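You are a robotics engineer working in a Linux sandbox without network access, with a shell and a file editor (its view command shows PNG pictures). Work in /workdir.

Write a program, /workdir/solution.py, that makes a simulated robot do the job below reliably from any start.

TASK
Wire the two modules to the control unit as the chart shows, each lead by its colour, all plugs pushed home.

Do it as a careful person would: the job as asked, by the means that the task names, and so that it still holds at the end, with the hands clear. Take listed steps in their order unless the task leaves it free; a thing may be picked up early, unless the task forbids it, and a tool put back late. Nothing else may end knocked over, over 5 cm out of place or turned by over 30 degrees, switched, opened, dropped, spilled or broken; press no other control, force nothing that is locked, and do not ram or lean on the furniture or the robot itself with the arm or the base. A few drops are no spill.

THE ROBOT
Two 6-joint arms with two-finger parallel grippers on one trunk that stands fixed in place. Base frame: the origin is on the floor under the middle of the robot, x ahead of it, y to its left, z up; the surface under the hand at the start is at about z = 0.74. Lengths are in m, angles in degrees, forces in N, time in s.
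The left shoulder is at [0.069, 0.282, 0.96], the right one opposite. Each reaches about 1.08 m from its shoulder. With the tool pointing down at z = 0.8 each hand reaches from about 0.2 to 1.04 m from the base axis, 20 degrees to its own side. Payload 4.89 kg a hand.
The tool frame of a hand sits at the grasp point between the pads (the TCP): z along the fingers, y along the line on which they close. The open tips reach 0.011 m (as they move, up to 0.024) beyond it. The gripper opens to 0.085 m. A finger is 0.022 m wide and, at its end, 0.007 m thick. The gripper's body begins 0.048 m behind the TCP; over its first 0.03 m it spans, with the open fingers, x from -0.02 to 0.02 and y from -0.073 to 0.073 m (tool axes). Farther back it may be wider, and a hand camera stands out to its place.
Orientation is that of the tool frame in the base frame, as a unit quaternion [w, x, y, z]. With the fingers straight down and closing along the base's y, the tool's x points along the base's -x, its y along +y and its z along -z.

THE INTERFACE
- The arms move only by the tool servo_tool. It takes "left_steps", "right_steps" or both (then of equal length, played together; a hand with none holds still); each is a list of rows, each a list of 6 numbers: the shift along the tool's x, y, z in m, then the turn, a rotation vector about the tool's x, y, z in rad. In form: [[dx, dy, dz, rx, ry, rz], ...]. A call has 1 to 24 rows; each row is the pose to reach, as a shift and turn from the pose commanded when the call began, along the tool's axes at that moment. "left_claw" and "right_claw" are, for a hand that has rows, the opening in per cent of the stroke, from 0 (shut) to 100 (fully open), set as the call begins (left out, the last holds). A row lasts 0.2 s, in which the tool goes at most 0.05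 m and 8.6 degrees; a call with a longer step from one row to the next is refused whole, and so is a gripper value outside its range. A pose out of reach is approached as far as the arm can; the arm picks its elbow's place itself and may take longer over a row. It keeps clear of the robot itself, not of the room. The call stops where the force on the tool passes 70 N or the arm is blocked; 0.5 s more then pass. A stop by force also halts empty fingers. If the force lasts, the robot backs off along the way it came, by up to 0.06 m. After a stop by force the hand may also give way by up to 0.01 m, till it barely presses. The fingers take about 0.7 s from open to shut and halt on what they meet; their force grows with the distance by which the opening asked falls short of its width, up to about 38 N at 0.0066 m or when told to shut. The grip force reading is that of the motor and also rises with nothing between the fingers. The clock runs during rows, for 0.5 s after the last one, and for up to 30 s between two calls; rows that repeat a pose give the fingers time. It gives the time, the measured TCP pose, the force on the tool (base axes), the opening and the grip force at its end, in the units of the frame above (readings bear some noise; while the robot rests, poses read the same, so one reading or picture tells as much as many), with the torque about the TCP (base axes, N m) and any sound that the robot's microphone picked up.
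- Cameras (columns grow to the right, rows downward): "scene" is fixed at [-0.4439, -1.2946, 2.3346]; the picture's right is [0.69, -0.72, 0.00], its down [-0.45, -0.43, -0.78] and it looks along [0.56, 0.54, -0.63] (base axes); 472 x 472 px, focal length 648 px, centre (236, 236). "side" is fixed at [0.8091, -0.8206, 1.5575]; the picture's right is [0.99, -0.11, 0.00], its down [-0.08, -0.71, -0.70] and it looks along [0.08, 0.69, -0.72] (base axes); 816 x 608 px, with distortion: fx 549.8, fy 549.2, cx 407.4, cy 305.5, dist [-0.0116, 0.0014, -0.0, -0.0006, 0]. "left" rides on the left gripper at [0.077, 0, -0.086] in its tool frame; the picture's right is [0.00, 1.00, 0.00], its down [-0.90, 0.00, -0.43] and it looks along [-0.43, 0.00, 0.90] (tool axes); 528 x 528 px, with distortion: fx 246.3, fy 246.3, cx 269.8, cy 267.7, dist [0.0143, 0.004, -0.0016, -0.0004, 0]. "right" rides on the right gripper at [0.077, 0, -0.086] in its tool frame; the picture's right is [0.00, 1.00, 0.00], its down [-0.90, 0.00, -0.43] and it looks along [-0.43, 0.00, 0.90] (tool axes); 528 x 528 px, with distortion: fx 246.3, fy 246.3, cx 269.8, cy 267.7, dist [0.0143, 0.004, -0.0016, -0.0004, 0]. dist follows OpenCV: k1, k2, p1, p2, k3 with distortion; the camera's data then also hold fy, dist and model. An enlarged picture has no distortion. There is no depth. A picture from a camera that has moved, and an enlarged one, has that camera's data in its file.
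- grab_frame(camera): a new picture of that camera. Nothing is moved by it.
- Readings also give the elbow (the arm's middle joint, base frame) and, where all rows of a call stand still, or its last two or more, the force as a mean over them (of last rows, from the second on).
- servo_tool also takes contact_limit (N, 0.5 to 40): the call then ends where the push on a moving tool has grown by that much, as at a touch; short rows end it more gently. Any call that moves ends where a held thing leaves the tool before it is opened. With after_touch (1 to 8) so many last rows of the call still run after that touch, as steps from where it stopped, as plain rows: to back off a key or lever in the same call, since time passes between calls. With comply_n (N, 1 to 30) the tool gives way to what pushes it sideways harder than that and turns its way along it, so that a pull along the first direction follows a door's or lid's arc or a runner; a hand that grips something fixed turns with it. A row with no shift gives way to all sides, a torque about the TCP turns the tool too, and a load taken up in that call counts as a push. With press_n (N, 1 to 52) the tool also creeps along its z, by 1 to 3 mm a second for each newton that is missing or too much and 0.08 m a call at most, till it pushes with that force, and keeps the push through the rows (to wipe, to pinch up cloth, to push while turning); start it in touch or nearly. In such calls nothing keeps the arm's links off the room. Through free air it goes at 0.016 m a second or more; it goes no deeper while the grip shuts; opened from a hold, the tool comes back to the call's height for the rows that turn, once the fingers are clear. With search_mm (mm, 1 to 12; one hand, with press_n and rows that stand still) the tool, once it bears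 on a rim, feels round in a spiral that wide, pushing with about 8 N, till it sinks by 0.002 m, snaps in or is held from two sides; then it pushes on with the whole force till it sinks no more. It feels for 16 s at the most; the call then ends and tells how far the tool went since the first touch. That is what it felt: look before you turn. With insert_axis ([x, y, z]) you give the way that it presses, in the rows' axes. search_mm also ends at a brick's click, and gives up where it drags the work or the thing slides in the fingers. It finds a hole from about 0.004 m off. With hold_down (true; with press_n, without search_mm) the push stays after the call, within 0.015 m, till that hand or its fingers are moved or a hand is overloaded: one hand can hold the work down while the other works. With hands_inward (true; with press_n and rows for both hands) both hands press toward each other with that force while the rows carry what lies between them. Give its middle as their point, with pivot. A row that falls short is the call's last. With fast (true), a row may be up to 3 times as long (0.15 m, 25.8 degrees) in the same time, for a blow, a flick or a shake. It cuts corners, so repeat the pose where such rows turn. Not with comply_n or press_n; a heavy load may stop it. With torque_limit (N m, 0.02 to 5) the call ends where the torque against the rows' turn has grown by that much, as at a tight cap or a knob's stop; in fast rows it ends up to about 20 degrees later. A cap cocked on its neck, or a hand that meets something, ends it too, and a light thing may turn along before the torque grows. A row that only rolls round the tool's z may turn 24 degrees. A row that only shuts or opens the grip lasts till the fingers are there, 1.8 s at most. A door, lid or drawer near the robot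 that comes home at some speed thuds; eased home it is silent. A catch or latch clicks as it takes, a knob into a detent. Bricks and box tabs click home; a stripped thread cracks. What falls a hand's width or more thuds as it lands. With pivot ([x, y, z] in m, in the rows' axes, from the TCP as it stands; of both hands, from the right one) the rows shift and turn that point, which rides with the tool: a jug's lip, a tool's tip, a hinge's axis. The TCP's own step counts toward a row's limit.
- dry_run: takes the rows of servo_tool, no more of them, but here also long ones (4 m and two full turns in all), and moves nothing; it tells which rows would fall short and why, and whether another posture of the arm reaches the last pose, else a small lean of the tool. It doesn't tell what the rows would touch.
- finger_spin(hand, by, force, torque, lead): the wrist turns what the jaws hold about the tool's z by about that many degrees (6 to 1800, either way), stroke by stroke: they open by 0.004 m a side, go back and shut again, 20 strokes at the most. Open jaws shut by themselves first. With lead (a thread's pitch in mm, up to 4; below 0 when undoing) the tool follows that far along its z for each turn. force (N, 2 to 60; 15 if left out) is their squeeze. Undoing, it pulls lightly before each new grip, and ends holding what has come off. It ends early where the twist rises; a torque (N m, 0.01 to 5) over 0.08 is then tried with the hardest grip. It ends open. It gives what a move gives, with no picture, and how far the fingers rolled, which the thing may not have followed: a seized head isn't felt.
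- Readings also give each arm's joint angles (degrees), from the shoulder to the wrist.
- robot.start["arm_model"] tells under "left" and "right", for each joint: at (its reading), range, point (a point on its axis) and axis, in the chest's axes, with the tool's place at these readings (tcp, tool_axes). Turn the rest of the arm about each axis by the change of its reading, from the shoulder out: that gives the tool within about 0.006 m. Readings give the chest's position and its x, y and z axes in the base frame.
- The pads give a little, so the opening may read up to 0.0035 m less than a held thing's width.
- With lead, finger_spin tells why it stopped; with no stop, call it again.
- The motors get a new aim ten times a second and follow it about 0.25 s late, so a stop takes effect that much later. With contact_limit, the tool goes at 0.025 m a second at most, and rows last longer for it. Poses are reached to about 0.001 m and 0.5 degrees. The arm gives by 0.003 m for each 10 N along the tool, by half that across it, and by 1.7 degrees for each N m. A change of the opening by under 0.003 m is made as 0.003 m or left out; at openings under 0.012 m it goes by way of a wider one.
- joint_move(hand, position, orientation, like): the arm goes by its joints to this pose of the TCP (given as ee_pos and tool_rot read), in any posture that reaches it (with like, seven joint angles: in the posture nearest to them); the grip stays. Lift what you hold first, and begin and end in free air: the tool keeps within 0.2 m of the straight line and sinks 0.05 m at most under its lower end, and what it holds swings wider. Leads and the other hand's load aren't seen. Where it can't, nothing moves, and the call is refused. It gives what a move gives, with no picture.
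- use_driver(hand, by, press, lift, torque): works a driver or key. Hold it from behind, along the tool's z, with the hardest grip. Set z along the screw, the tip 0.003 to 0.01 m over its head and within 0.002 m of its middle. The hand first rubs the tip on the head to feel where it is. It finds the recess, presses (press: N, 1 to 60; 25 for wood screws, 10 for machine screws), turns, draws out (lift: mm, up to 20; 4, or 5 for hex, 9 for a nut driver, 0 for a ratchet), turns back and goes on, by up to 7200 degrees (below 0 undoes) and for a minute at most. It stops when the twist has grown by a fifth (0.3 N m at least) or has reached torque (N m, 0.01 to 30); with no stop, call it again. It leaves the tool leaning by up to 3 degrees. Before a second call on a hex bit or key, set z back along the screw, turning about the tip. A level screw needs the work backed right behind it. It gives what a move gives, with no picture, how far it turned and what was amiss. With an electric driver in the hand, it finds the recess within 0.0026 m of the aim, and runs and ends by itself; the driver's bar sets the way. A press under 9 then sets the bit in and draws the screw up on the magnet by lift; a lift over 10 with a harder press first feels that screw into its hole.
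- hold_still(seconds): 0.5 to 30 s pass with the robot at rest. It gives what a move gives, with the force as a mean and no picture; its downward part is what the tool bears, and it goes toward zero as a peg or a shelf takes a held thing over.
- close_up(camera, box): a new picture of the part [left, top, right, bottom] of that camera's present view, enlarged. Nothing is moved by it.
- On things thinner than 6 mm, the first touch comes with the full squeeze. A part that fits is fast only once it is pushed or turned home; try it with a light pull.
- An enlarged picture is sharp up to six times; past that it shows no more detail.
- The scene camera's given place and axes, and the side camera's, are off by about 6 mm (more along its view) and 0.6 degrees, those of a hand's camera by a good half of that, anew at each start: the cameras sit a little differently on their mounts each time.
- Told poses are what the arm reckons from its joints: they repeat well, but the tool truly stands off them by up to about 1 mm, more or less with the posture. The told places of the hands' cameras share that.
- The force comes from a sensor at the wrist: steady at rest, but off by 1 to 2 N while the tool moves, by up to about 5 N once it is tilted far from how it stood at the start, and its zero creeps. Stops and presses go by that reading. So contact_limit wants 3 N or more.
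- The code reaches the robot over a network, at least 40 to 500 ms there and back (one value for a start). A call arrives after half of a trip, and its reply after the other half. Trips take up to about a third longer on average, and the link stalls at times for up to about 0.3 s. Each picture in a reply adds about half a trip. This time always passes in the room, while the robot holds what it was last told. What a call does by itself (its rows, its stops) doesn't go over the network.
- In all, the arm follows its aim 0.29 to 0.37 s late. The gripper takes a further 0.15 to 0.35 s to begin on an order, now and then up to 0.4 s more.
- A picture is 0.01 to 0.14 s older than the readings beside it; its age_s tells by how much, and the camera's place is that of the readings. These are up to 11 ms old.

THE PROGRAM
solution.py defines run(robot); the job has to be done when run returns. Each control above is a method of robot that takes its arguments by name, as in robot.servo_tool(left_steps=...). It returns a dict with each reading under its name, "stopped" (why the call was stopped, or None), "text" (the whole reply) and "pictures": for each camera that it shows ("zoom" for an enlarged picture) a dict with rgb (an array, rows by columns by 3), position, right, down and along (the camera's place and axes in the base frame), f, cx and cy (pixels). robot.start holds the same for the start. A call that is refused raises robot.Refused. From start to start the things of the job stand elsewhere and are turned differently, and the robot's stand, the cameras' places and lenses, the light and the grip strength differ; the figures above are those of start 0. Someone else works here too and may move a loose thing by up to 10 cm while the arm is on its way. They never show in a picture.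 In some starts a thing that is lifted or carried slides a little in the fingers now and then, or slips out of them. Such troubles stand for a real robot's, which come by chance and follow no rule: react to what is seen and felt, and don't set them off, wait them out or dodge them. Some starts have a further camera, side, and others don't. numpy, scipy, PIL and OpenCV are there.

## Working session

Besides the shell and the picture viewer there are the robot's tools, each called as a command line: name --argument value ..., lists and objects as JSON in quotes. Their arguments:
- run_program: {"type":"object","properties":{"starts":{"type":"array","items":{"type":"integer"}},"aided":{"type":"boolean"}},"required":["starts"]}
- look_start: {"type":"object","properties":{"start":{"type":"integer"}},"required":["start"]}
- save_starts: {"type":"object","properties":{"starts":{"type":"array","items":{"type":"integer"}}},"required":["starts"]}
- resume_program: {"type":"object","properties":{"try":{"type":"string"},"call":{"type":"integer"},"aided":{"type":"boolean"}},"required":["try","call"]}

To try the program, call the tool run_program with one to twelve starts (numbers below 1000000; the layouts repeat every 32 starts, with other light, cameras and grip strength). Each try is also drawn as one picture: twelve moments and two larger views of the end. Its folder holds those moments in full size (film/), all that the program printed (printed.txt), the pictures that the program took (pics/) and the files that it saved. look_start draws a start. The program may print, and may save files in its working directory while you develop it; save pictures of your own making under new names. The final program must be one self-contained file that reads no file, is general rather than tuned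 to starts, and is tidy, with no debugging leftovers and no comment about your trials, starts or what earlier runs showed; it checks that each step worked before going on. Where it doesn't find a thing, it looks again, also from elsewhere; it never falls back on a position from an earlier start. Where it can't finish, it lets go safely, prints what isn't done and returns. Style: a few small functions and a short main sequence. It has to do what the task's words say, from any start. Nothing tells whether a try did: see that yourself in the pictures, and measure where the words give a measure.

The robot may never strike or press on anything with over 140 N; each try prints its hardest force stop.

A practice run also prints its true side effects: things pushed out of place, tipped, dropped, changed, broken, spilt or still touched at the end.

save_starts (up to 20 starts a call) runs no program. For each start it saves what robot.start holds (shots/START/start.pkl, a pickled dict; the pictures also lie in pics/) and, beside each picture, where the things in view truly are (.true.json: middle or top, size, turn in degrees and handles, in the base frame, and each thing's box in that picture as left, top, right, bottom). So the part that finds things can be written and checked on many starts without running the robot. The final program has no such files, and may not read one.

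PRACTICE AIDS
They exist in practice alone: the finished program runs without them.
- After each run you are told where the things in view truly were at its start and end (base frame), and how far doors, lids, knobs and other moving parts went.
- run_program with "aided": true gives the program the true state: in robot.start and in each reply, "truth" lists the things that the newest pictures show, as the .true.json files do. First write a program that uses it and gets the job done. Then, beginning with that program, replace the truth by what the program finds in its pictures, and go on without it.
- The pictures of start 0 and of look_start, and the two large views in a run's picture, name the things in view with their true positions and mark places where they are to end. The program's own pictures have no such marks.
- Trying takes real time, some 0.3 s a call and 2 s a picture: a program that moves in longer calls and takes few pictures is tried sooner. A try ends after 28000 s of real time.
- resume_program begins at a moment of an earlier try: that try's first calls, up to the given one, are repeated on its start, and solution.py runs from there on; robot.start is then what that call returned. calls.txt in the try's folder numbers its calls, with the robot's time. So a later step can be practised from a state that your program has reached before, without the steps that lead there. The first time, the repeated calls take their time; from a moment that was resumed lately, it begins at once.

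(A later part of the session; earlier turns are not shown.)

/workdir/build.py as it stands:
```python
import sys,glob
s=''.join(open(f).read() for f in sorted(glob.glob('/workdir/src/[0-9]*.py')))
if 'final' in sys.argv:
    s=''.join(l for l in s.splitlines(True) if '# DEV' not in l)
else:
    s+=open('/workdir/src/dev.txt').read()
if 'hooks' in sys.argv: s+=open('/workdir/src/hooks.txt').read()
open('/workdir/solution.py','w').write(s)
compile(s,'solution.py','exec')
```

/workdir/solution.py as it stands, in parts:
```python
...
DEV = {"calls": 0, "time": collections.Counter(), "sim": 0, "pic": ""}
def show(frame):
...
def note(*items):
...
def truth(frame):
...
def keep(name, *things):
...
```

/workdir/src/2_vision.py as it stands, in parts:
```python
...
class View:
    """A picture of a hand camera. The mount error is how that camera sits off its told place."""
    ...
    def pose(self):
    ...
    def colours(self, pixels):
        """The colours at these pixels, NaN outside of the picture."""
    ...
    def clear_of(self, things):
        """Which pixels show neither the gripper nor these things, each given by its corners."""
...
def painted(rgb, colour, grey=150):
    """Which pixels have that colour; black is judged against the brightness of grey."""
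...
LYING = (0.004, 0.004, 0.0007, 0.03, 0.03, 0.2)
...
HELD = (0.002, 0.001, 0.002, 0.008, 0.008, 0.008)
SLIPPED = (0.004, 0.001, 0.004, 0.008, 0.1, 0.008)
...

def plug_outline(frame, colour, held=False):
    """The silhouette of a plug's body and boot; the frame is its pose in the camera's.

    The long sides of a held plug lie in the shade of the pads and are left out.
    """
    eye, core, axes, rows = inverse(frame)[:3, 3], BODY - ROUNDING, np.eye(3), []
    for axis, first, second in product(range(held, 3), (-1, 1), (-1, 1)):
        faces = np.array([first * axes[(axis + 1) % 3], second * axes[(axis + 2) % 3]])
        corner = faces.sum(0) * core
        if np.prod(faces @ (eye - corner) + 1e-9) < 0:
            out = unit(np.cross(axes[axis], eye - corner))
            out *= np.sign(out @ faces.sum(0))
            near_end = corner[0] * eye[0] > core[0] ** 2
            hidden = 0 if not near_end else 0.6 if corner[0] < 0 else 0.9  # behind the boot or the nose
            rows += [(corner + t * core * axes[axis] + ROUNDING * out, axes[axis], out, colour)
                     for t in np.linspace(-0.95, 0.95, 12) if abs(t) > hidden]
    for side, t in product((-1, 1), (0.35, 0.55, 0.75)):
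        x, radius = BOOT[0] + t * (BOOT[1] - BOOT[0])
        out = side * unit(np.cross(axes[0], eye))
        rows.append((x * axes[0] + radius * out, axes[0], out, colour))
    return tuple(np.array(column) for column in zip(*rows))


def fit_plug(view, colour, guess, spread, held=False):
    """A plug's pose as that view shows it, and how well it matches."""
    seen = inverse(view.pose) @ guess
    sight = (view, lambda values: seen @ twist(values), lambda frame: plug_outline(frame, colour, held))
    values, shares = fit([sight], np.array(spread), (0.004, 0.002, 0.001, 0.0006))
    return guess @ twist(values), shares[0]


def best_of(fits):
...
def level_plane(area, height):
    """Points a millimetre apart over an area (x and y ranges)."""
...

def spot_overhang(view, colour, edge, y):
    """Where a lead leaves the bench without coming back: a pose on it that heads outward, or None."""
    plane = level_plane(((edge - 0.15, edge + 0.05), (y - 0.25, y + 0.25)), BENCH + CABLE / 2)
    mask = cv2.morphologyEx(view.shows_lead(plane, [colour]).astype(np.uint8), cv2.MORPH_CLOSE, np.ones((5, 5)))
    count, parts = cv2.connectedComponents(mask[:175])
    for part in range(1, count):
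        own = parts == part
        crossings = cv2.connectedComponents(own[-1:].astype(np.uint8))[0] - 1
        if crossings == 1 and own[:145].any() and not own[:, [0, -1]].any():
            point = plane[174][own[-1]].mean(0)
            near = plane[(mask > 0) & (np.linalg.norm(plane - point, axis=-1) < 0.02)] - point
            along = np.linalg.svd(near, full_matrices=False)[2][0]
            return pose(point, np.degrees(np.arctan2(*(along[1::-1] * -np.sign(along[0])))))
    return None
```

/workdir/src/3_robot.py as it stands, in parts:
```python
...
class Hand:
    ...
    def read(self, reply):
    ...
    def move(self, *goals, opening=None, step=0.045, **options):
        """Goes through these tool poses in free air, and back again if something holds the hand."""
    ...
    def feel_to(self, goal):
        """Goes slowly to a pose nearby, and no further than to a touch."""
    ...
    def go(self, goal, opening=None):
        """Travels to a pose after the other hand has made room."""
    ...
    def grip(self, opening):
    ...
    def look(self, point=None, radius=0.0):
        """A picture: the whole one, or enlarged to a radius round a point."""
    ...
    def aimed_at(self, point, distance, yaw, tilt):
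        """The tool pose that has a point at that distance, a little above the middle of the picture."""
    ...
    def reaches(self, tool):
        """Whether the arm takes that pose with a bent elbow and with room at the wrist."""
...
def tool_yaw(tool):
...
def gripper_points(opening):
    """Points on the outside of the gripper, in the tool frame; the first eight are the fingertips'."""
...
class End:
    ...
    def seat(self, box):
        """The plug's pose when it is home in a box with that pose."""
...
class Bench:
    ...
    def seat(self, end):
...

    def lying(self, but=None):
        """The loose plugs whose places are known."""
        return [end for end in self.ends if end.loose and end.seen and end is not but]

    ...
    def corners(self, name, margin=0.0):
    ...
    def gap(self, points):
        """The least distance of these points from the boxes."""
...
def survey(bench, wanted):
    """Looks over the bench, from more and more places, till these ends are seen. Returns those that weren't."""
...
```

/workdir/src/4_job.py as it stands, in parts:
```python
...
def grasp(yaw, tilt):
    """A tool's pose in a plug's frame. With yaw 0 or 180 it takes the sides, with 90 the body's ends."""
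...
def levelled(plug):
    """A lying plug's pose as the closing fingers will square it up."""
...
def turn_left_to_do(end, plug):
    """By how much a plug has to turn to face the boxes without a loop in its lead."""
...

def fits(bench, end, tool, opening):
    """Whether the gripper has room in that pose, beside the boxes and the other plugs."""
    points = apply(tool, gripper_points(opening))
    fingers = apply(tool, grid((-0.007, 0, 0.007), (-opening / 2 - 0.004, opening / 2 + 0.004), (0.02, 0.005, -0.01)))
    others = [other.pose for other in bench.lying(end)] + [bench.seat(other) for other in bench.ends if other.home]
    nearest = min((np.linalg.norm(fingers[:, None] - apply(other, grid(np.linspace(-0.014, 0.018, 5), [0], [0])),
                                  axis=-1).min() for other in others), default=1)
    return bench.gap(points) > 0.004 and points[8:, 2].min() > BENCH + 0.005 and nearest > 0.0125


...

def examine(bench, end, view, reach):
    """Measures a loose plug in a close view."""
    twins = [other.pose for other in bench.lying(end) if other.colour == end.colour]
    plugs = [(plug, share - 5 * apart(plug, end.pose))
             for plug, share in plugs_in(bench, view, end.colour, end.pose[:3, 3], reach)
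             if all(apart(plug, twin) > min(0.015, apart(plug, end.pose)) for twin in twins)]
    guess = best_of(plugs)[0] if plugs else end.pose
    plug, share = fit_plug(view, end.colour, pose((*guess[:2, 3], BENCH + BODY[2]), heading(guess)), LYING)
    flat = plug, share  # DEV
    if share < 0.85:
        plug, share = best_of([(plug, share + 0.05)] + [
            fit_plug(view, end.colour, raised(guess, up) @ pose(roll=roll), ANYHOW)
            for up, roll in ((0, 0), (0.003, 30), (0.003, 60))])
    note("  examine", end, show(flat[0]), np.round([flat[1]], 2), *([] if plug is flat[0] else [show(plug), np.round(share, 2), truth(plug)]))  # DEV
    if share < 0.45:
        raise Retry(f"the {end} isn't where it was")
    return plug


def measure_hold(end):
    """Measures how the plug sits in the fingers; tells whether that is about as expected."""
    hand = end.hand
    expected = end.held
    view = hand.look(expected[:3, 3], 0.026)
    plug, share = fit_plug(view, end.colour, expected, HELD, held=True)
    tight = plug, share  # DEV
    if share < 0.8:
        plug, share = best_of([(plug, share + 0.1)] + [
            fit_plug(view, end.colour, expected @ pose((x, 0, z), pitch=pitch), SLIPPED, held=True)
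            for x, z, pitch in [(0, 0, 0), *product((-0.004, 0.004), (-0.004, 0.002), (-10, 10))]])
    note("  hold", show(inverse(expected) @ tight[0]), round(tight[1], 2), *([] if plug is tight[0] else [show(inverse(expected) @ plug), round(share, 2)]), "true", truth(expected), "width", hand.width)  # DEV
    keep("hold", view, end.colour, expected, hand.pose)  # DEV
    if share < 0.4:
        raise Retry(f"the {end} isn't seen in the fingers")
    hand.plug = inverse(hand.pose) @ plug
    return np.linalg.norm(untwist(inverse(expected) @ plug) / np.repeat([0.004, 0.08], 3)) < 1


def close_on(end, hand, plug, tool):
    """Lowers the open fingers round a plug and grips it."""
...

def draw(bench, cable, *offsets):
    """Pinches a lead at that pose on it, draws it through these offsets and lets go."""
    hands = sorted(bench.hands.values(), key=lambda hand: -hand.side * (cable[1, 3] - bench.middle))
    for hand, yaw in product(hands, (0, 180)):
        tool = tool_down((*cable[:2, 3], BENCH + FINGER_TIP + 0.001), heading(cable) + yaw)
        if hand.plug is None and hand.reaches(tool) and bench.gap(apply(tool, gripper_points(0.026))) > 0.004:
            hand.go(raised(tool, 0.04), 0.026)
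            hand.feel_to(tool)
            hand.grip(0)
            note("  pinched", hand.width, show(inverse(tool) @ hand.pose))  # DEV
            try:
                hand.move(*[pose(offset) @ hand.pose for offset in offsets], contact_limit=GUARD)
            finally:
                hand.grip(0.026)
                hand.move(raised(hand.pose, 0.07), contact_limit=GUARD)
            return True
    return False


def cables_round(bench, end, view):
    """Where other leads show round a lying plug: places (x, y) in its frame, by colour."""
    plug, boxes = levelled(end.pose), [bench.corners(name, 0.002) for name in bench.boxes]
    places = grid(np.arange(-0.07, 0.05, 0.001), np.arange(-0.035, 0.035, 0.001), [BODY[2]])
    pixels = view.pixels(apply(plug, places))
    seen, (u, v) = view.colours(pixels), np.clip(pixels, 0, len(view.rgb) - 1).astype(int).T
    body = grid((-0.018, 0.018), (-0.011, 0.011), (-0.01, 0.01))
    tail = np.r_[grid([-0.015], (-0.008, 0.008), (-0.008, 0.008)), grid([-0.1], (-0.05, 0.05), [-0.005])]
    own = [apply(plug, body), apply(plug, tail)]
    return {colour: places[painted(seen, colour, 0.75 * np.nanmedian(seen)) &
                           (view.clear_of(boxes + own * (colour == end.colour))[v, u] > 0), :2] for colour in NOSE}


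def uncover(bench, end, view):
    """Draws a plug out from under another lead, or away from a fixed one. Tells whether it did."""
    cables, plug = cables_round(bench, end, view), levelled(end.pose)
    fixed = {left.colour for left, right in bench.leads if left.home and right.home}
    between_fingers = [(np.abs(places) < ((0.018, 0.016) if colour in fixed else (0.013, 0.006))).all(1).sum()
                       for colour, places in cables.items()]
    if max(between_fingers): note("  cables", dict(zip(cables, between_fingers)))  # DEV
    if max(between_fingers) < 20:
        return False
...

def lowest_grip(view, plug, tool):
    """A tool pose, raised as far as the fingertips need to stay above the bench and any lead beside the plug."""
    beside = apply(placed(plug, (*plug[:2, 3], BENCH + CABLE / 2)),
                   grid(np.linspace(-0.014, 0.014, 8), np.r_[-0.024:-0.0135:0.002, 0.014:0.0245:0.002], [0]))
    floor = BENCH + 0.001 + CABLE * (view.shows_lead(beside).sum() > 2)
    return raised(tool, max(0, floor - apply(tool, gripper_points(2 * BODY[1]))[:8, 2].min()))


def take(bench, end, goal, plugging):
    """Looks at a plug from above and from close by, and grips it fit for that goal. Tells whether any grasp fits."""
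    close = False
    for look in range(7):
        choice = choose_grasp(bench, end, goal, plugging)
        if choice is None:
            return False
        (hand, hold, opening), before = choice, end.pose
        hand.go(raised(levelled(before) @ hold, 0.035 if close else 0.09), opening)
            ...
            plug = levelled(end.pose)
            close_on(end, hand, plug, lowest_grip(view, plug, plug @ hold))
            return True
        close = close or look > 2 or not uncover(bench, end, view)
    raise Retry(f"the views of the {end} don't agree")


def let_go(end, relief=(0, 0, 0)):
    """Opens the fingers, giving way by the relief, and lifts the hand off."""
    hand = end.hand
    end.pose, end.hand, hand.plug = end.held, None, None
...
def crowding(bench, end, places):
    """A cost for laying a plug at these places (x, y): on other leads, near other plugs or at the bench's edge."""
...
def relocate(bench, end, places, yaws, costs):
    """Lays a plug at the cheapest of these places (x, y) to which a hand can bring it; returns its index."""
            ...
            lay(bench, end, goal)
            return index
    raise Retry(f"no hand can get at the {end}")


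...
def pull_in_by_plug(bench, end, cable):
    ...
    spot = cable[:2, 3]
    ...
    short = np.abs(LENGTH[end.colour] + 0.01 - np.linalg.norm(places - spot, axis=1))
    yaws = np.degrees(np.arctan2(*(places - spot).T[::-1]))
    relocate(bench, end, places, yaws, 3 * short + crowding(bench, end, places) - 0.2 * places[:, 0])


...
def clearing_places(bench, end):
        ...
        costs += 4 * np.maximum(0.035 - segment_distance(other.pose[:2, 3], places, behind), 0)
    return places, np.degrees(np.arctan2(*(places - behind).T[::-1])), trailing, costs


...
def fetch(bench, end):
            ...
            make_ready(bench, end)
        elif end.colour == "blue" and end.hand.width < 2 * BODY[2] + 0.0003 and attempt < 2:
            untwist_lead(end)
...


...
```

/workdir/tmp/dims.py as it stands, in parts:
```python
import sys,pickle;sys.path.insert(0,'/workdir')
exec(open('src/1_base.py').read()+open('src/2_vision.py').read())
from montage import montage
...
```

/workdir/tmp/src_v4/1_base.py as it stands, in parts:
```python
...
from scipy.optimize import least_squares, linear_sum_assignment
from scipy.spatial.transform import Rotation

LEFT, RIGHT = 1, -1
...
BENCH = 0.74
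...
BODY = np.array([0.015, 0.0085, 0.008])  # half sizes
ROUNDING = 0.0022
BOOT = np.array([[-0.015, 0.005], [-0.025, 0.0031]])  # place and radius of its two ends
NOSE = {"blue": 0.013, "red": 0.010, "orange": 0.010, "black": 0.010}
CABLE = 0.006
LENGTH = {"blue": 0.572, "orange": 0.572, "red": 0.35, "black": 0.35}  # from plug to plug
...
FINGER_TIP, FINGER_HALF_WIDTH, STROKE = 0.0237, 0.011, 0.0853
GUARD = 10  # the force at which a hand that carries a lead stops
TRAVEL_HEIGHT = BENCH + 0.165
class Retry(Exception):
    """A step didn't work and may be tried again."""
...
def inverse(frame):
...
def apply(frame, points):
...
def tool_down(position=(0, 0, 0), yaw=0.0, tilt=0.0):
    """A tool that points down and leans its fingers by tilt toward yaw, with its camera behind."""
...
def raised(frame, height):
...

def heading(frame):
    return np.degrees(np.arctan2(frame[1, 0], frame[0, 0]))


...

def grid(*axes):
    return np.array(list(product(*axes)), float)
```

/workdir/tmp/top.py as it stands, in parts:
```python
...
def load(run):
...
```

```bash
cd /workdir; sed -n '163,235p' runs/014_start73/log.txt | grep -v "cables\|STOP" | cut -c1-150; python3 tmp/calls.py runs/014_start73 4 400 272 340 343 345 347 372 374 393 396 410 420 430
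```

```text
#333     push 6.5 [-7.1  0.3  2.5] [ 0.01 -0.07  0.02]
#334     push 5.3 [-14.4   0.    4. ] [ 0.07 -0.1   0.02]
#335     push 3.8 [-19.1   1.1   2.9] [-0.03 -0.08 -0.  ]
#336     push 0.0 [-15.4   0.5   2. ] True
#341   box A [0.2 -0.1 1.2|-0 0 0] 0.53
#341   is_home blue plug for A IN [-0.1 0.0 0.3|-0 1 -0] 0.97 true <0.5 0.1 -0.4 tilt 90>
#341 == connect orange plug for B + 0
#343 survey 1 [] {orange: [([796.9 -171.5 747.3|-51 0 1], 0.71)]}
#345   examine orange plug for B + [795.0 -171.5 748.6|-52 0 0] [0.85]
#345   uncover orange plug for B + 0.017
#347   examine orange plug for B + [794.9 -171.2 749.4|-52 1 -0] [0.83]
#349   gripped right 0.017 off [0.2 -0.3 0.9|0 0 0] [ 0.2  0.7 -0.1] yaw 0 tilt 15 tips 0.6
#350    CAUGHT right [ 0.   2.6 -4.6] 6 15
#352    CAUGHT right [ 3.4  2.7 -4.3] 4 28
the right hand was caught on its way
#358    CAUGHT right [ 13.7   1.8 -13.1] 3 4
the right hand was caught on its way
#359 == connect orange plug for B + 1
#360    CAUGHT right [ 10.6  11.1 -24. ] 3 4
the right hand was caught on its way
#361 == connect orange plug for B + 2
#364 survey 1 [] {orange: [([762.1 -175.7 746.4|-51 -0 4], 0.82)]}
#366   examine orange plug for B + [760.6 -175.6 748.5|-52 -1 -0] [0.78]
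#366   uncover orange plug for B + -0.026
#369   pinched 0.0096 [-0.2 -0.5 0.7|-0 0 -0]
#374   examine orange plug for B + [734.6 -141.9 748.1|-44 1 -0] [0.77]
#374   uncover orange plug for B + -0.042
#378   pinched 0.0063 [0.1 1.5 -5.4|-0 -0 -0]
#379    CAUGHT right [ 6.4 -1.6  1.7] 1 3
the right hand was caught on its way
#382 == connect orange plug for B + 3
#385 survey 1 [] {orange: [([726.9 -146.2 747.0|-52 1 4], 1.0)]}
#387   examine orange plug for B + [726.3 -146.5 748.4|-52 -0 -0] [0.63]
#387   uncover orange plug for B + 0.017
#391   pinched 0.0 [-0.1 -0.3 -23.0|-0 -0 -0]
#396   examine orange plug for B + [725.7 -146.1 748.6|-51 2 0] [0.63]
#396   uncover orange plug for B + -0.042
#400   pinched 0.0067 [0.5 1.4 -5.3|0 0 -1]
#401    CAUGHT right [ 5.2 -0.4  1.2] 0 3
the right hand was caught on its way
#404 == connect blue plug for A IN 0
#406   box A [-0.2 0.1 1.3|-0 0 0] 0.53
#406   is_home blue plug for A IN [-0.2 -0.0 0.1|-0 0 -0] 0.97 true <0.7 -0.1 -0.5 tilt 90>
#406 == connect blue plug for A OUT 0
#408   box A [0.7 0.5 1.0|0 0 0] 0.65
#408   is_home blue plug for A OUT [-0.4 -0.2 0.3|1 1 -0] 0.97 true <-0.1 0.0 -0.2 tilt 90>
#408 == connect red plug for A + 0
#411   box A [0.3 0.5 1.0|-0 0 0] 0.66
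#411   is_home red plug for A + [-1.0 -0.7 0.3|2 0 -3] 0.97 true <0.0 -1.0 -0.2 tilt 91>
#411 == connect orange plug for A - 0
#413   box A [0.3 0.8 1.1|-0 0 0] 0.51
#413   is_home orange plug for A - [-0.7 0.1 0.6|-0 -0 0] 0.97 true <-0.4 -0.2 -0.3 tilt 91>
#413 == connect red plug for unit + 0
#415   box unit [-6.4 -0.1 1.1|3 0 0] 0.24
#415   is_home red plug for unit + [-0.1 -1.8 0.0|-2 -0 -0] 0.27 true <0.3 -10.3 -0.3 tilt 90>
#417   box unit [0.2 -0.2 0.7|-0 0 0] 0.15
#418   search_box unit [859.2 82.5 740.8|9 0 0] 0.45
#418   is_home red plug for unit + [-0.2 0.3 -0.4|-1 -0 1] 0.94 true <-0.1 1.0 0.0 tilt 90>
#418 == connect blue plug for unit LINK 0
[273, 341, 343, 345, 347, 374, 374, 396, 396, 411, 421, 429]
```

View /workdir/tmp/m.png

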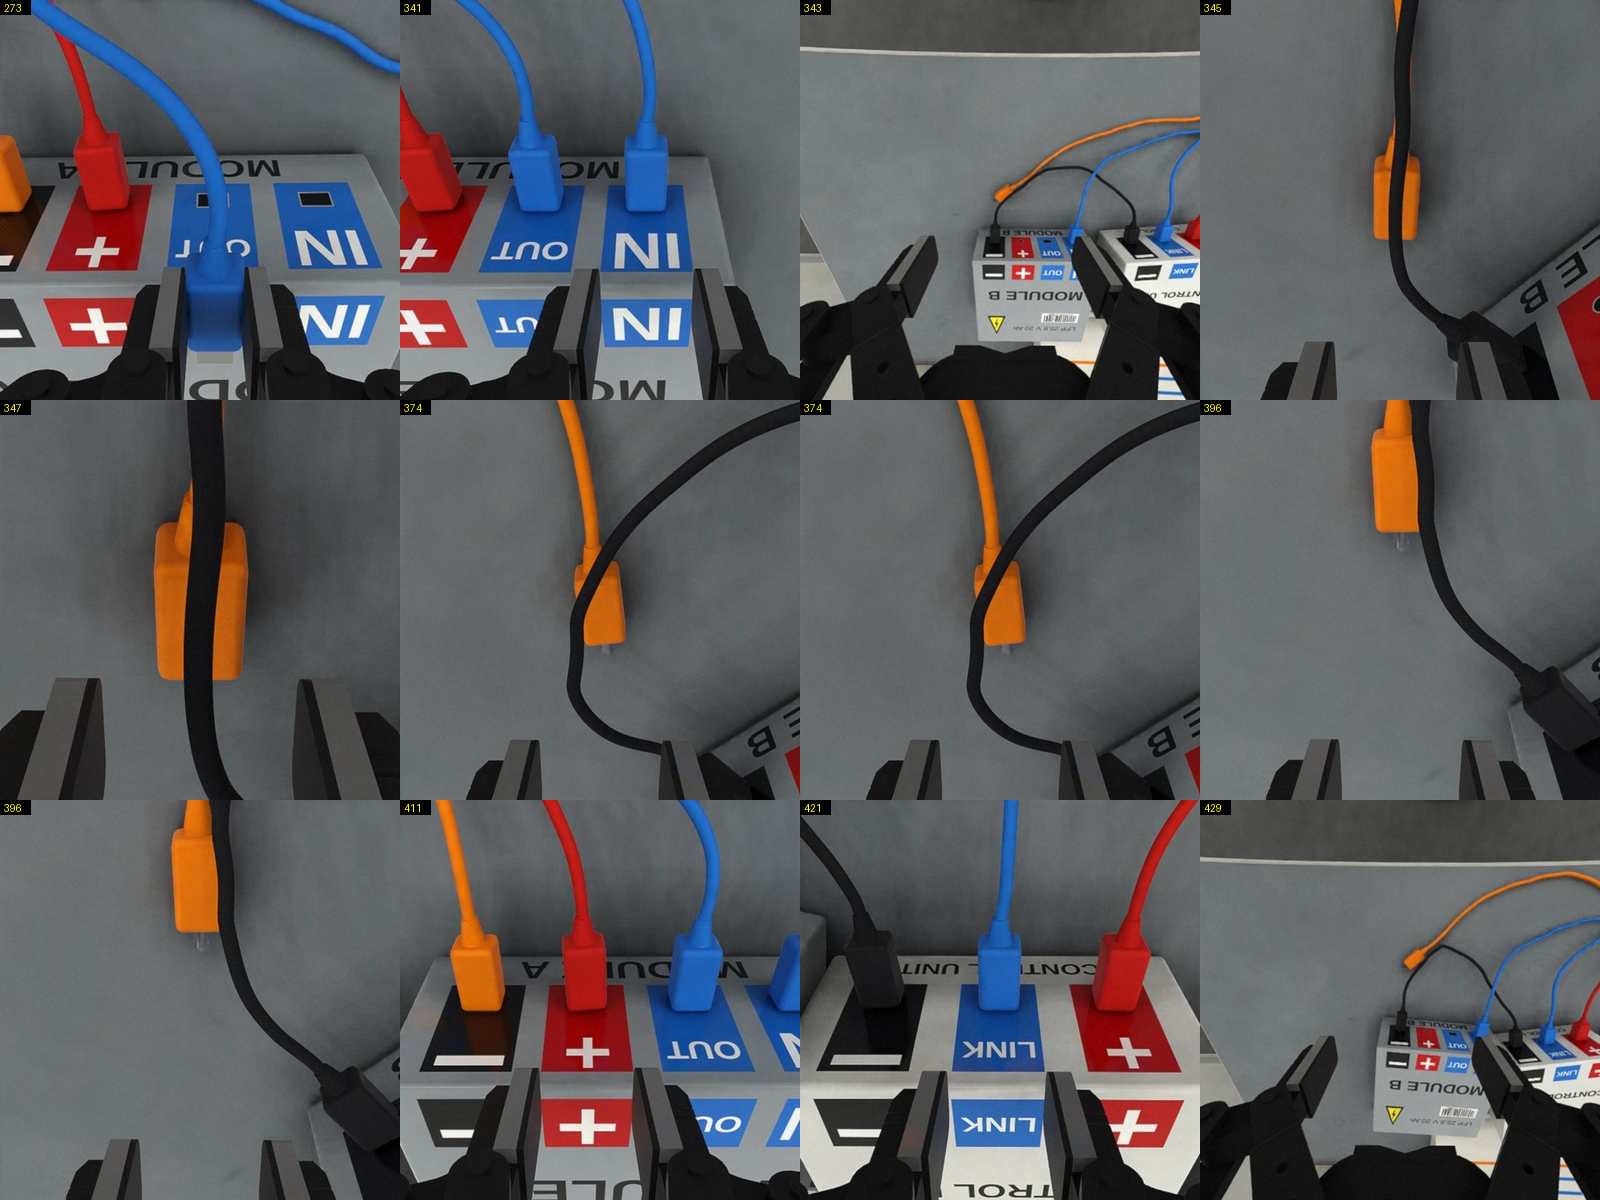

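```bash
cd /workdir; for s in 72 76; do sed -n '/HOOK/,$p' runs/014_start$s/log.txt | grep -v "box \|is_home\|push\|cables" | cut -c1-125 | head -34; echo; done; grep -c pull_in runs/014_start35/log.txt; grep "blue order" runs/014_start*/log.txt | sed 's/blue plug for//g' | cut -c10-140
```

```text
#327 == HOOK overhang 0.12
#329 survey 1 [] {orange: [([710.1 -371.0 746.2|-70 1 4], 1.0)]}
#331   examine orange plug for B + [709.7 -370.1 748.4|-71 -1 0] [0.97]
#333   examine orange plug for B + [709.5 -369.7 749.3|-71 1 0] [0.95]
#335   gripped right 0.0166 off [0.7 -0.4 -0.0|0 -0 0] [-0.1  0.5  0.7] yaw 0 tilt 15 tips 1.3
#338 == connect orange plug for B + 0
#361 survey 10 [orange plug for B +] {}
#369   pull_in orange plug for B + [624.0 43.3 743.0|180 0 0]
#369 survey 0 [] {}
#372   pinched 0.0035 [-0.1 0.4 0.3|0 -0 -0]
#397 survey 10 [orange plug for B +] {}
#405   pull_in orange plug for B + [624.0 134.3 743.0|172 0 0]
#405 survey 0 [] {}
#408   pinched 0.0029 [-0.4 -0.6 -0.1|-0 1 0]
#433 survey 10 [orange plug for B +] {}
#438   pull_in orange plug for B + [624.0 5.3 743.0|-160 0 0]
#438 survey 0 [] {}
#442    STOP left stopped in row 5 (left hand): the force on the tool changed  [-0.1  0.1  1.9]
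#444   pinched 0.0032 [0.5 -0.1 -4.2|0 -0 -0]
#470 survey 10 [orange plug for B +] {}
#478   pull_in orange plug for B + [624.0 122.8 743.0|-176 0 0]
#478 survey 0 [] {}
#481   pinched 0.0029 [0.3 0.1 0.2|-0 0 0]
the orange plug for B + isn't seen
#484 == connect orange plug for B + 1
#505 survey 10 [orange plug for B +] {}
#510   pull_in orange plug for B + [624.0 11.8 743.0|-157 0 0]
#510 survey 0 [] {}
#514    STOP left stopped in row 4 (left hand): the force on the tool changed  [-0.5 -0.1  1.7]
#516   pinched 0.0029 [0.3 0.2 -4.3|-0 0 -0]
#540 survey 10 [orange plug for B +] {}
#548   pull_in orange plug for B + [624.0 120.8 743.0|-175 0 0]
#548 survey 0 [] {}
#552   pinched 0.0029 [-0.0 0.1 0.3|0 -0 0]

#338 == HOOK overhang 0.22
#340 survey 1 [] {orange: [([730.3 -264.2 747.0|-77 2 0], 0.98)]}
#342   examine orange plug for B + [730.2 -263.7 748.4|-78 -0 -0] [0.97]
#344   examine orange plug for B + [730.3 -263.5 749.3|-78 1 -0] [0.95]
#346   gripped right 0.0166 off [0.2 0.1 -0.5|-0 -0 0] [1.  1.7 1.2] yaw 0 tilt 15 tips 1.9
#349 == connect orange plug for B + 0
#373 survey 10 [orange plug for B +] {}
#378   pull_in orange plug for B + [622.0 116.5 743.0|-161 0 0]
#378 survey 0 [] {}
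#383   pinched 0.0033 [0.6 -0.4 0.5|-0 -0 0]
#408 survey 10 [orange plug for B +] {}
#416   pull_in orange plug for B + [622.0 272.5 743.0|174 0 0]
#416 survey 0 [] {}
#419   pinched 0.003 [0.9 -0.1 0.3|0 0 -0]
#444 survey 10 [orange plug for B +] {}
#448   pull_in orange plug for B + [622.0 41.0 743.0|-163 0 0]
#448 survey 0 [] {}
#453   pinched 0.0037 [0.2 0.1 -0.2|0 -0 0]
#480 survey 10 [orange plug for B +] {}
#488   pull_in orange plug for B + [622.0 260.5 743.0|179 0 0]
#488 survey 0 [] {}
#491   pinched 0.0033 [0.5 -0.1 0.2|0 -0 0]
the orange plug for B + isn't seen
#494 == connect orange plug for B + 1
#515 survey 10 [orange plug for B +] {}
#519   pull_in orange plug for B + [622.0 48.0 743.0|-166 0 0]
#519 survey 0 [] {}
#524   pinched 0.0037 [0.2 -0.4 -0.5|-0 -0 -0]
#552 survey 10 [orange plug for B +] {}
#560   pull_in orange plug for B + [622.0 241.0 743.0|-171 0 0]
#560 survey 0 [] {}
#563   pinched 0.003 [-0.0 0.0 -0.4|0 -0 0]
#588 survey 10 [orange plug for B +] {}
#592   pull_in orange plug for B + [622.0 53.5 743.0|-168 0 0]

0
start35/log.txt:#238   blue order  A OUT  B IN False [0, 0, 2, 1] [-0.002, -0.002, 0.011, 0.057]
start65/log.txt:#204   blue order  A OUT  B IN True [0, 1, 0, 0] [-0.07, -0.07, -0.0, -0.0]
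start67/log.txt:#236   blue order  A OUT  B IN True [0, 0, 2, 1] [-0.002, -0.002, -0.045, 0.002]
start68/log.txt:#219   blue order  A OUT  B IN True [0, 0, 0, 2] [-0.003, -0.003, -0.067, -0.067]
start69/log.txt:#200   blue order  A OUT  B IN True [0, 1, 0, 0] [-0.067, -0.016, -0.003, -0.003]
start70/log.txt:#286   blue order  A OUT  B IN True [0, 2, 0, 1] [-0.072, -0.037, 0.002, 0.002]
start72/log.txt:#204   blue order  A OUT  B IN False [0, 1, 0, 0] [0.004, 0.061, -0.006, -0.003]
start73/log.txt:#216   blue order  A OUT  B IN True [1, 0, 0, 0] [-0.075, -0.075, 0.012, 0.075]
start74/log.txt:#332   blue order  A OUT  B IN False [0, 0, 0, 0] [0.008, 0.008, -0.008, -0.008]
start74/log.txt:#363   blue order  A OUT  B IN False [7, 0, 0, 0] [-0.025, -0.025, 0.01, 0.01]
start74/log.txt:#397   blue order  A OUT  B IN False [8, 0, 0, 0] [-0.024, -0.024, 0.009, 0.009]
start74/log.txt:#430   blue order  A OUT  B IN False [9, 0, 0, 0] [-0.024, -0.024, 0.03, 0.009]
start75/log.txt:#218   blue order  A OUT  B IN False [0, 0, 0, 0] [0.008, 0.056, 0.014, 0.014]
start76/log.txt:#222   blue order  A OUT  B IN True [0, 0, 2, 0] [0.004, 0.068, -0.068, -0.068]
start79/log.txt:#265   blue order  A OUT  B IN True [0, 0, 0, 2] [-0.003, -0.003, -0.067, -0.064]
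```

```bash
cd /workdir; python3 - <<'E'
p='src/1_base.py'; s=open(p).read()
s=s.replace("from scipy.spatial.transform import Rotation\n","from scipy.spatial import KDTree\nfrom scipy.spatial.transform import Rotation\n")
s=s.replace("ROUNDING = 0.0022\n","ON_ITS_SIDE = BODY[[0, 2, 1]]\nNARROW = 0.0163  # a grip under this width holds a plug on its side\nROUNDING = 0.0022\n")
s=s.replace('''def grid(*axes):''','''def directions(degrees):
    return np.stack([np.cos(np.radians(degrees)), np.sin(np.radians(degrees))], -1)


def bearings(vectors):
    return np.degrees(np.arctan2(vectors[..., 1], vectors[..., 0]))


def grid(*axes):''')
s=s.replace('''def heading(frame):
    return np.degrees(np.arctan2(frame[1, 0], frame[0, 0]))
''','''def heading(frame):
    return bearings(frame[:2, 0])
''')
open(p,'w').write(s)

p='src/2_vision.py'; s=open(p).read()
s=s.replace("def plug_outline(frame, colour, held=False):","def plug_outline(frame, colour, body=BODY, held=False):")
s=s.replace("inverse(frame)[:3, 3], BODY - ROUNDING, np.eye(3), []","inverse(frame)[:3, 3], body - ROUNDING, np.eye(3), []")
s=s.replace("def fit_plug(view, colour, guess, spread, held=False):","def fit_plug(view, colour, guess, spread, body=BODY, held=False):")
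s=s.replace("plug_outline(frame, colour, held))","plug_outline(frame, colour, body, held))")
s=s.replace("return pose(point, np.degrees(np.arctan2(*(along[1::-1] * -np.sign(along[0])))))","return pose(point, bearings(along * -np.sign(along[0])))")
s=s.replace('''def spot_overhang(''','''def spot_cables(view, points, hidden):
    """For each colour, which of these points show it. Hidden lists the corners of things to be left out."""
    pixels = view.pixels(points)
    seen, (u, v) = view.colours(pixels), np.clip(pixels, 0, len(view.rgb) - 1).astype(int).T
    clear = view.clear_of(hidden)[v, u] > 0
    grey = 0.75 * np.nanmedian(seen[clear]) if clear.any() else 0
    return {colour: painted(seen, colour, grey) & clear for colour in NOSE}


def trace_cable(plug, own, cables):
    """Places (x, y) a centimetre apart along a lead, from its plug on.

    Own and cables are the places that show its colour and any colour: it may run under other leads.
    """
    own, cables = KDTree(own), KDTree(cables)
    path, course = list(apply(plug, grid((0, -0.01, -0.02), [0], [0]))[:, :2]), heading(plug) + 180
    turns = np.arange(-28, 29, 4)
    while len(path) < 30:
        rays = path[-1] + directions(course + turns)[:, None] * np.linspace(0.003, 0.024, 12)[:, None]
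        on_own, on_any = (np.exp(-(tree.query(rays)[0] / 0.002) ** 2).mean(1) for tree in (own, cables))
        scores = on_own + 0.5 * on_any - 0.003 * np.abs(turns)
        if scores.max() < 0.3:
            break
        course += turns[scores.argmax()]
        path.append(path[-1] + 0.01 * directions(course))
    return np.array(path)


def spot_overhang(''')
open(p,'w').write(s)

p='src/4_job.py'; s=open(p).read()
a=s.index('def fits(bench'); b=s.index('def examine(')
s=s[:a]+'''def room_for(bench, end, tool, opening):
    """How far the fingers in that pose keep from the other plugs; none if the gripper meets a box or the bench."""
    points = apply(tool, gripper_points(opening))
    if bench.gap(points) < 0.004 or points[8:, 2].min() < BENCH + 0.005:
        return 0
    fingers = apply(tool, grid((-0.007, 0, 0.007), (-opening / 2 - 0.004, opening / 2 + 0.004), (0.02, 0.005, -0.01)))
    others = [other.pose for other in bench.lying(end)] + [bench.seat(other) for other in bench.ends if other.home]
    return min((np.linalg.norm(fingers[:, None] - apply(other, grid(np.linspace(-0.014, 0.018, 5), [0], [0])),
                               axis=-1).min() for other in others), default=1)


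def choose_grasp(bench, end, goal, plugging):
    """The best hand, grasp and opening that can take a plug where it lies and bring it to the goal, or None."""
    styles = [(0, 15), (0, 25), (0, 7), (0, 33)]
    if not plugging:
        styles += [(180, 15), (180, 0), (0, -10), (180, 28), (0, -25), (90, 15), (-90, 15), (90, 30), (-90, 30)]
    plug, tight = levelled(end.pose), [(None, 0.008)]
    hands = sorted(bench.hands.values(), key=lambda hand: -hand.side * (plug[1, 3] + goal[1, 3] - 2 * bench.middle))
    if plugging and end.colour == "blue" and not end.other.home:
        hands = [bench.hands[end.side]]
    for hand, play, (yaw, tilt) in product(hands, (0.014, 0.008), styles):
        hold, opening = grasp(yaw, tilt), 2 * BODY[0 if yaw % 180 else 1] + play
        start, finish = plug @ hold, goal @ hold
        turn = end.side * (turn_left_to_do(end, goal) - turn_left_to_do(end, plug))
        if (hand.plug is None and abs(tool_yaw(finish) - tool_yaw(start) - turn) < 90
                and all(hand.reaches(tool) for tool in (start, raised(start, 0.09), finish, raised(finish, 0.06)))
                and (plugging or room_for(bench, end, finish, opening) > ROOM)):
            room = room_for(bench, end, start, opening)
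            if room > ROOM:
                return hand, hold, opening
            tight.append(((hand, hold, opening), room))
    return None if plugging else best_of(tight)[0]


'''+s[b:]
s=s.replace('''    plug, share = fit_plug(view, end.colour, pose((*guess[:2, 3], BENCH + BODY[2]), heading(guess)), LYING)
    flat = plug, share  # DEV
''','''    plug, share = best_of(fit_plug(view, end.colour, pose((*guess[:2, 3], BENCH + body[2]), heading(guess)), LYING, body)
                          for body in (BODY, ON_ITS_SIDE))
    flat = plug, share  # DEV
''')
s=s.replace('''    hand = end.hand
    expected = end.held
    view''','''    hand, expected = end.hand, end.held
    body = ON_ITS_SIDE if hand.width < NARROW else BODY
    view''')
s=s.replace("HELD, held=True)","HELD, body, held=True)").replace("SLIPPED, held=True)","SLIPPED, body, held=True)")
s=s.replace("end.hand.width < 2 * BODY[2] + 0.0003","end.hand.width < NARROW")
s=s.replace("np.degrees(np.arctan2(*(places - behind).T[::-1]))","bearings(places - behind)")
s=s.replace('''    yaws = np.degrees(np.arctan2(*(places - spot).T[::-1]))
    relocate(bench, end, places, yaws, 3 * short + crowding(bench, end, places) - 0.2 * places[:, 0])''','''    costs = 3 * short + crowding(bench, end, places) - 0.2 * places[:, 0]
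    relocate(bench, end, places, bearings(places - spot), costs)''')

a=s.index('def draw(bench'); b=s.index('def lowest_grip(')
s=s[:a]+'''def draw(bench, cable, *offsets):
    """Pinches a lead at that pose on it, draws it through these offsets and lets go. Tells whether a hand could."""
    for hand, yaw in product(bench.free_hands(cable), (0, 180)):
        tool = tool_down((*cable[:2, 3], BENCH + FINGER_TIP + 0.001), heading(cable) + yaw)
        if all(hand.reaches(stop) and bench.gap(apply(stop, gripper_points(PINCH))) > 0.004
               for stop in (tool, pose(offsets[-1]) @ tool)):
            hand.go(raised(tool, 0.05), PINCH)
            hand.feel_to(tool)
            hand.grip(0)
            note("  pinched", hand.width, show(inverse(tool) @ hand.pose))  # DEV
            try:
                hand.move(*[pose(offset) @ hand.pose for offset in offsets], contact_limit=GUARD)
            finally:
                hand.grip(PINCH)
                hand.move(raised(hand.pose, 0.07), contact_limit=GUARD)
            return True
    return False


def map_cables(bench, end, view):
    """The course of a lying plug's lead in a view from above, and the places (x, y) of all else that is in the way."""
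    plug = levelled(end.pose)
    points = level_plane(np.add.outer(plug[:2, 3], (-0.28, 0.28)), BENCH + CABLE)[::2, ::2].reshape(-1, 3)
    shown = spot_cables(view, points, [bench.corners(name, 0.002) for name in bench.boxes])
    places, own = points[:, :2], shown[end.colour]
    cables = np.any(list(shown.values()), axis=0) | (places[:, 0] < bench.edge)
    path = trace_cable(plug, places[own], places[cables])
    gaps, nearest = KDTree(np.linspace(path[:-1], path[1:], 4).reshape(-1, 2)).query(places)
    own &= (gaps < 0.006) | (np.abs(apply(inverse(plug), points)[:, :2]) < (0.028, 0.015)).all(1)
    return path, np.r_[places[cables & ~own], [plug[:2, 3] + 1]]


def plan_draws(bench, end, path, obstacles):
    """Ways to draw a plug back by its lead, the best first: the pinch's pose, its shift and the plug's."""
    def lack(room, places):
        return max(room - obstacles.query(places)[0].min(), 0)

    obstacles, plans = KDTree(obstacles), []
    anchor = None if end.other.loose else (bench.seat(end.other) if end.other.home else end.other.held)[:2, 3]
    for k, turn, length in product(range(3, min(len(path) - 1, 20)), range(-60, 61, 20), np.arange(0.03, 0.13, 0.015)):
        course = bearings(path[k + 1] - path[k - 1])
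        shift = length * directions(course + turn)
        way = np.r_[path[:k], path[k] + np.arange(0, length + 0.01, 0.01)[:, None] * directions(course + turn)]
        stiff = 1 - k / 20  # near the pinch the lead moves with it, further off it follows its own course
        place = stiff * (path[0] + shift) + (1 - stiff) * way[round(100 * length)]
        cost = 3 * lack(0.021, way[k:k + 1]) + lack(0.012, way[k:]) + lack(0.035, [place]) + 0.04 * (length + k / 100)
        cost += 0.5 * max(0.07 - bench.gap([[*place, BENCH]]), 0) + max(bench.edge + 0.04 - way[-1, 0], 0)
        if anchor is not None:
            reach = max(LENGTH[end.colour] - k / 100 - 0.05, np.linalg.norm(path[k] - anchor))
            cost += 3 * max(np.linalg.norm(path[k] + shift - anchor) - reach, 0)
        plans.append((cost, pose((*path[k], BENCH), course + 180), shift, place - path[0]))
    return [plan[1:] for plan in sorted(plans, key=lambda plan: plan[0])]


def draw_out(bench, end):
    """Pinches a plug's lead where it lies free, and draws the plug from a tight spot to a clear one."""
    for hand in bench.free_hands(end.pose)[:1]:
        hand.go(hand.aimed_at(apply(levelled(end.pose), (-0.06, 0, 0)), 0.28, 0, -15), STROKE)
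        view = hand.look()
        keep("draw", view, end.colour, end.pose, bench.boxes, bench.edge)  # DEV
        for cable, shift, plug_shift in plan_draws(bench, end, *map_cables(bench, end, view))[:100]:
            if draw(bench, cable, (*shift / 2, 0.004), (*shift, 0.004)):
                note("  draw_out", end, show(cable), np.round(shift, 3), np.round(end.pose[:2, 3] + plug_shift, 3))  # DEV
                end.pose = pose((*plug_shift, 0)) @ end.pose
                survey(bench, [end])
                return True
    return False


def is_covered(bench, end, view):
    """Whether another lead lies over a plug, or a fixed one so close that the fingers would take it too."""
    plug, boxes = levelled(end.pose), [bench.corners(name, 0.002) for name in bench.boxes]
    places = grid(np.arange(-0.07, 0.05, 0.001), np.arange(-0.035, 0.035, 0.001), [BODY[2]])
    body = grid((-0.018, 0.018), (-0.011, 0.011), (-0.01, 0.01))
    tail = np.r_[grid([-0.015], (-0.008, 0.008), (-0.008, 0.008)), grid([-0.1], (-0.05, 0.05), [-0.005])]
    shown = spot_cables(view, apply(plug, places), boxes)
    shown[end.colour] = spot_cables(view, apply(plug, places), boxes + [apply(plug, body), apply(plug, tail)])[end.colour]
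    fixed = {left.colour for left, right in bench.leads if left.home and right.home}
    counts = [(np.abs(places[where, :2]) < ((0.018, 0.016) if colour in fixed else (0.013, 0.006))).all(1).sum()
              for colour, where in shown.items()]
    if max(counts): note("  cables", dict(zip(shown, map(int, counts))))  # DEV
    return max(counts) >= 25


'''+s[b:]
s=s.replace("close = close or look > 2 or not uncover(bench, end, view)","close = close or look > 2 or not (is_covered(bench, end, view) and draw_out(bench, end))")
s=s.replace('''            close_on(end, hand, plug, lowest_grip(view, plug, plug @ hold))
            return True
''','''            try:
                close_on(end, hand, plug, lowest_grip(view, plug, plug @ hold))
            except Retry:
                if end.hand is not None and hand.width < 0.012:
                    let_go(end)
                    draw_out(bench, end)
                raise
            return True
''')
s=s.replace('''            return index
    raise Retry(f"no hand can get at the {end}")''','''            return index
    draw_out(bench, end)
    raise Retry(f"no hand could get at the {end}")''')
s=s.replace("    gaps, nearest = KDTree(np.linspace(path[:-1], path[1:], 4).reshape(-1, 2)).query(places)\n","    gaps = KDTree(np.linspace(path[:-1], path[1:], 4).reshape(-1, 2)).query(places)[0]\n")
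open(p,'w').write(s)

p='src/1_base.py'; s=open(p).read()
s=s.replace("GUARD = 10 ","PINCH = 0.022  # the opening round a cable\nROOM = 0.0125  # what a finger's middle keeps from the axis of a plug beside it\nGUARD = 10 ")
open(p,'w').write(s)
p='src/3_robot.py'; s=open(p).read()
s=s.replace('''    def lying(self, but=None):''','''    def free_hands(self, near):
        """The empty hands, the one on the side of that pose first."""
        hands = [hand for hand in self.hands.values() if hand.plug is None]
        return sorted(hands, key=lambda hand: -hand.side * (near[1, 3] - self.middle))

    def lying(self, but=None):''')
open(p,'w').write(s)
E
python3 build.py
cat > tmp/holdtest.py <<'E'
import sys,pickle,glob;sys.path.insert(0,'/workdir')
import solution
from solution import *
def V(d): return View(d['lens'],d['error'],d['gripper'])
for f in sys.argv[1:]:
    (v,colour,expected,hp),tr=pickle.load(open(f,'rb')); view=V(v); DEV['truth']=tr
    for body in (BODY,ON_ITS_SIDE):
        p,sh=fit_plug(view,colour,expected,HELD,body,held=True)
        p2,sh2=best_of([fit_plug(view,colour,expected@pose((x,0,z),pitch=pitch),SLIPPED,body,held=True) for x,z,pitch in [(0,0,0),*product((-0.004,0.004),(-0.004,0.002),(-10,10))]])
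        print(f[5:],show(inverse(expected)@p),round(sh,2),truth(p),'|',show(inverse(expected)@p2),round(sh2,2),truth(p2))
E
python3 tmp/holdtest.py runs/014_start70/kept/hold_135.pkl runs/014_start79/kept/hold_165.pkl runs/012_start38/kept/hold_356.pkl runs/014_start70/kept/hold_170.pkl
```

```text
014_start70/kept/hold_135.pkl [1.0 0.1 0.7|-0 -0 -0] 0.58 <-1.1 0.9 -0.1 tilt 85> | [5.4 0.6 -3.4|0 -8 -0] 0.75 <-4.9 0.5 4.6 tilt 85>
014_start70/kept/hold_135.pkl [3.1 0.7 -1.1|0 0 -0] 0.61 <-3.1 0.4 1.7 tilt 85> | [-0.3 0.4 1.9|0 5 -0] 0.69 <0.4 0.7 -1.4 tilt 85>
014_start79/kept/hold_165.pkl [-1.0 1.1 -0.1|0 0 -1] 0.64 <0.1 -2.0 -1.2 tilt 86> | [3.8 0.6 -4.5|0 -8 -0] 0.81 <-4.2 -1.5 3.8 tilt 86>
014_start79/kept/hold_165.pkl [1.0 0.7 -1.9|-0 1 -0] 0.72 <-2.0 -1.6 0.6 tilt 86> | [-0.2 0.6 -0.8|-0 3 -1] 0.75 <-0.7 -1.5 -0.5 tilt 86>
012_start38/kept/hold_356.pkl [5.3 0.4 -1.3|0 0 0] 0.58 <-5.5 0.2 1.5 tilt 90> | [3.5 0.4 -1.7|0 -12 0] 0.69 <-3.3 0.2 2.3 tilt 90>
012_start38/kept/hold_356.pkl [-0.3 0.2 1.9|0 0 0] 0.75 <0.2 0.3 -1.7 tilt 90> | [-0.4 0.2 2.0|0 0 0] 0.72 <0.3 0.3 -1.8 tilt 90>
014_start70/kept/hold_170.pkl [2.5 0.2 1.9|-0 0 0] 0.33 <-3.0 0.1 -1.0 tilt 84> | [5.9 0.1 0.5|-0 -1 0] 0.42 <-6.3 0.2 0.7 tilt 84>
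014_start70/kept/hold_170.pkl [3.1 0.3 2.2|-0 0 0] 0.25 <-3.5 -0.0 -1.2 tilt 84> | [0.5 0.5 2.6|-0 5 0] 0.36 <-0.8 -0.2 -1.7 tilt 84>
```

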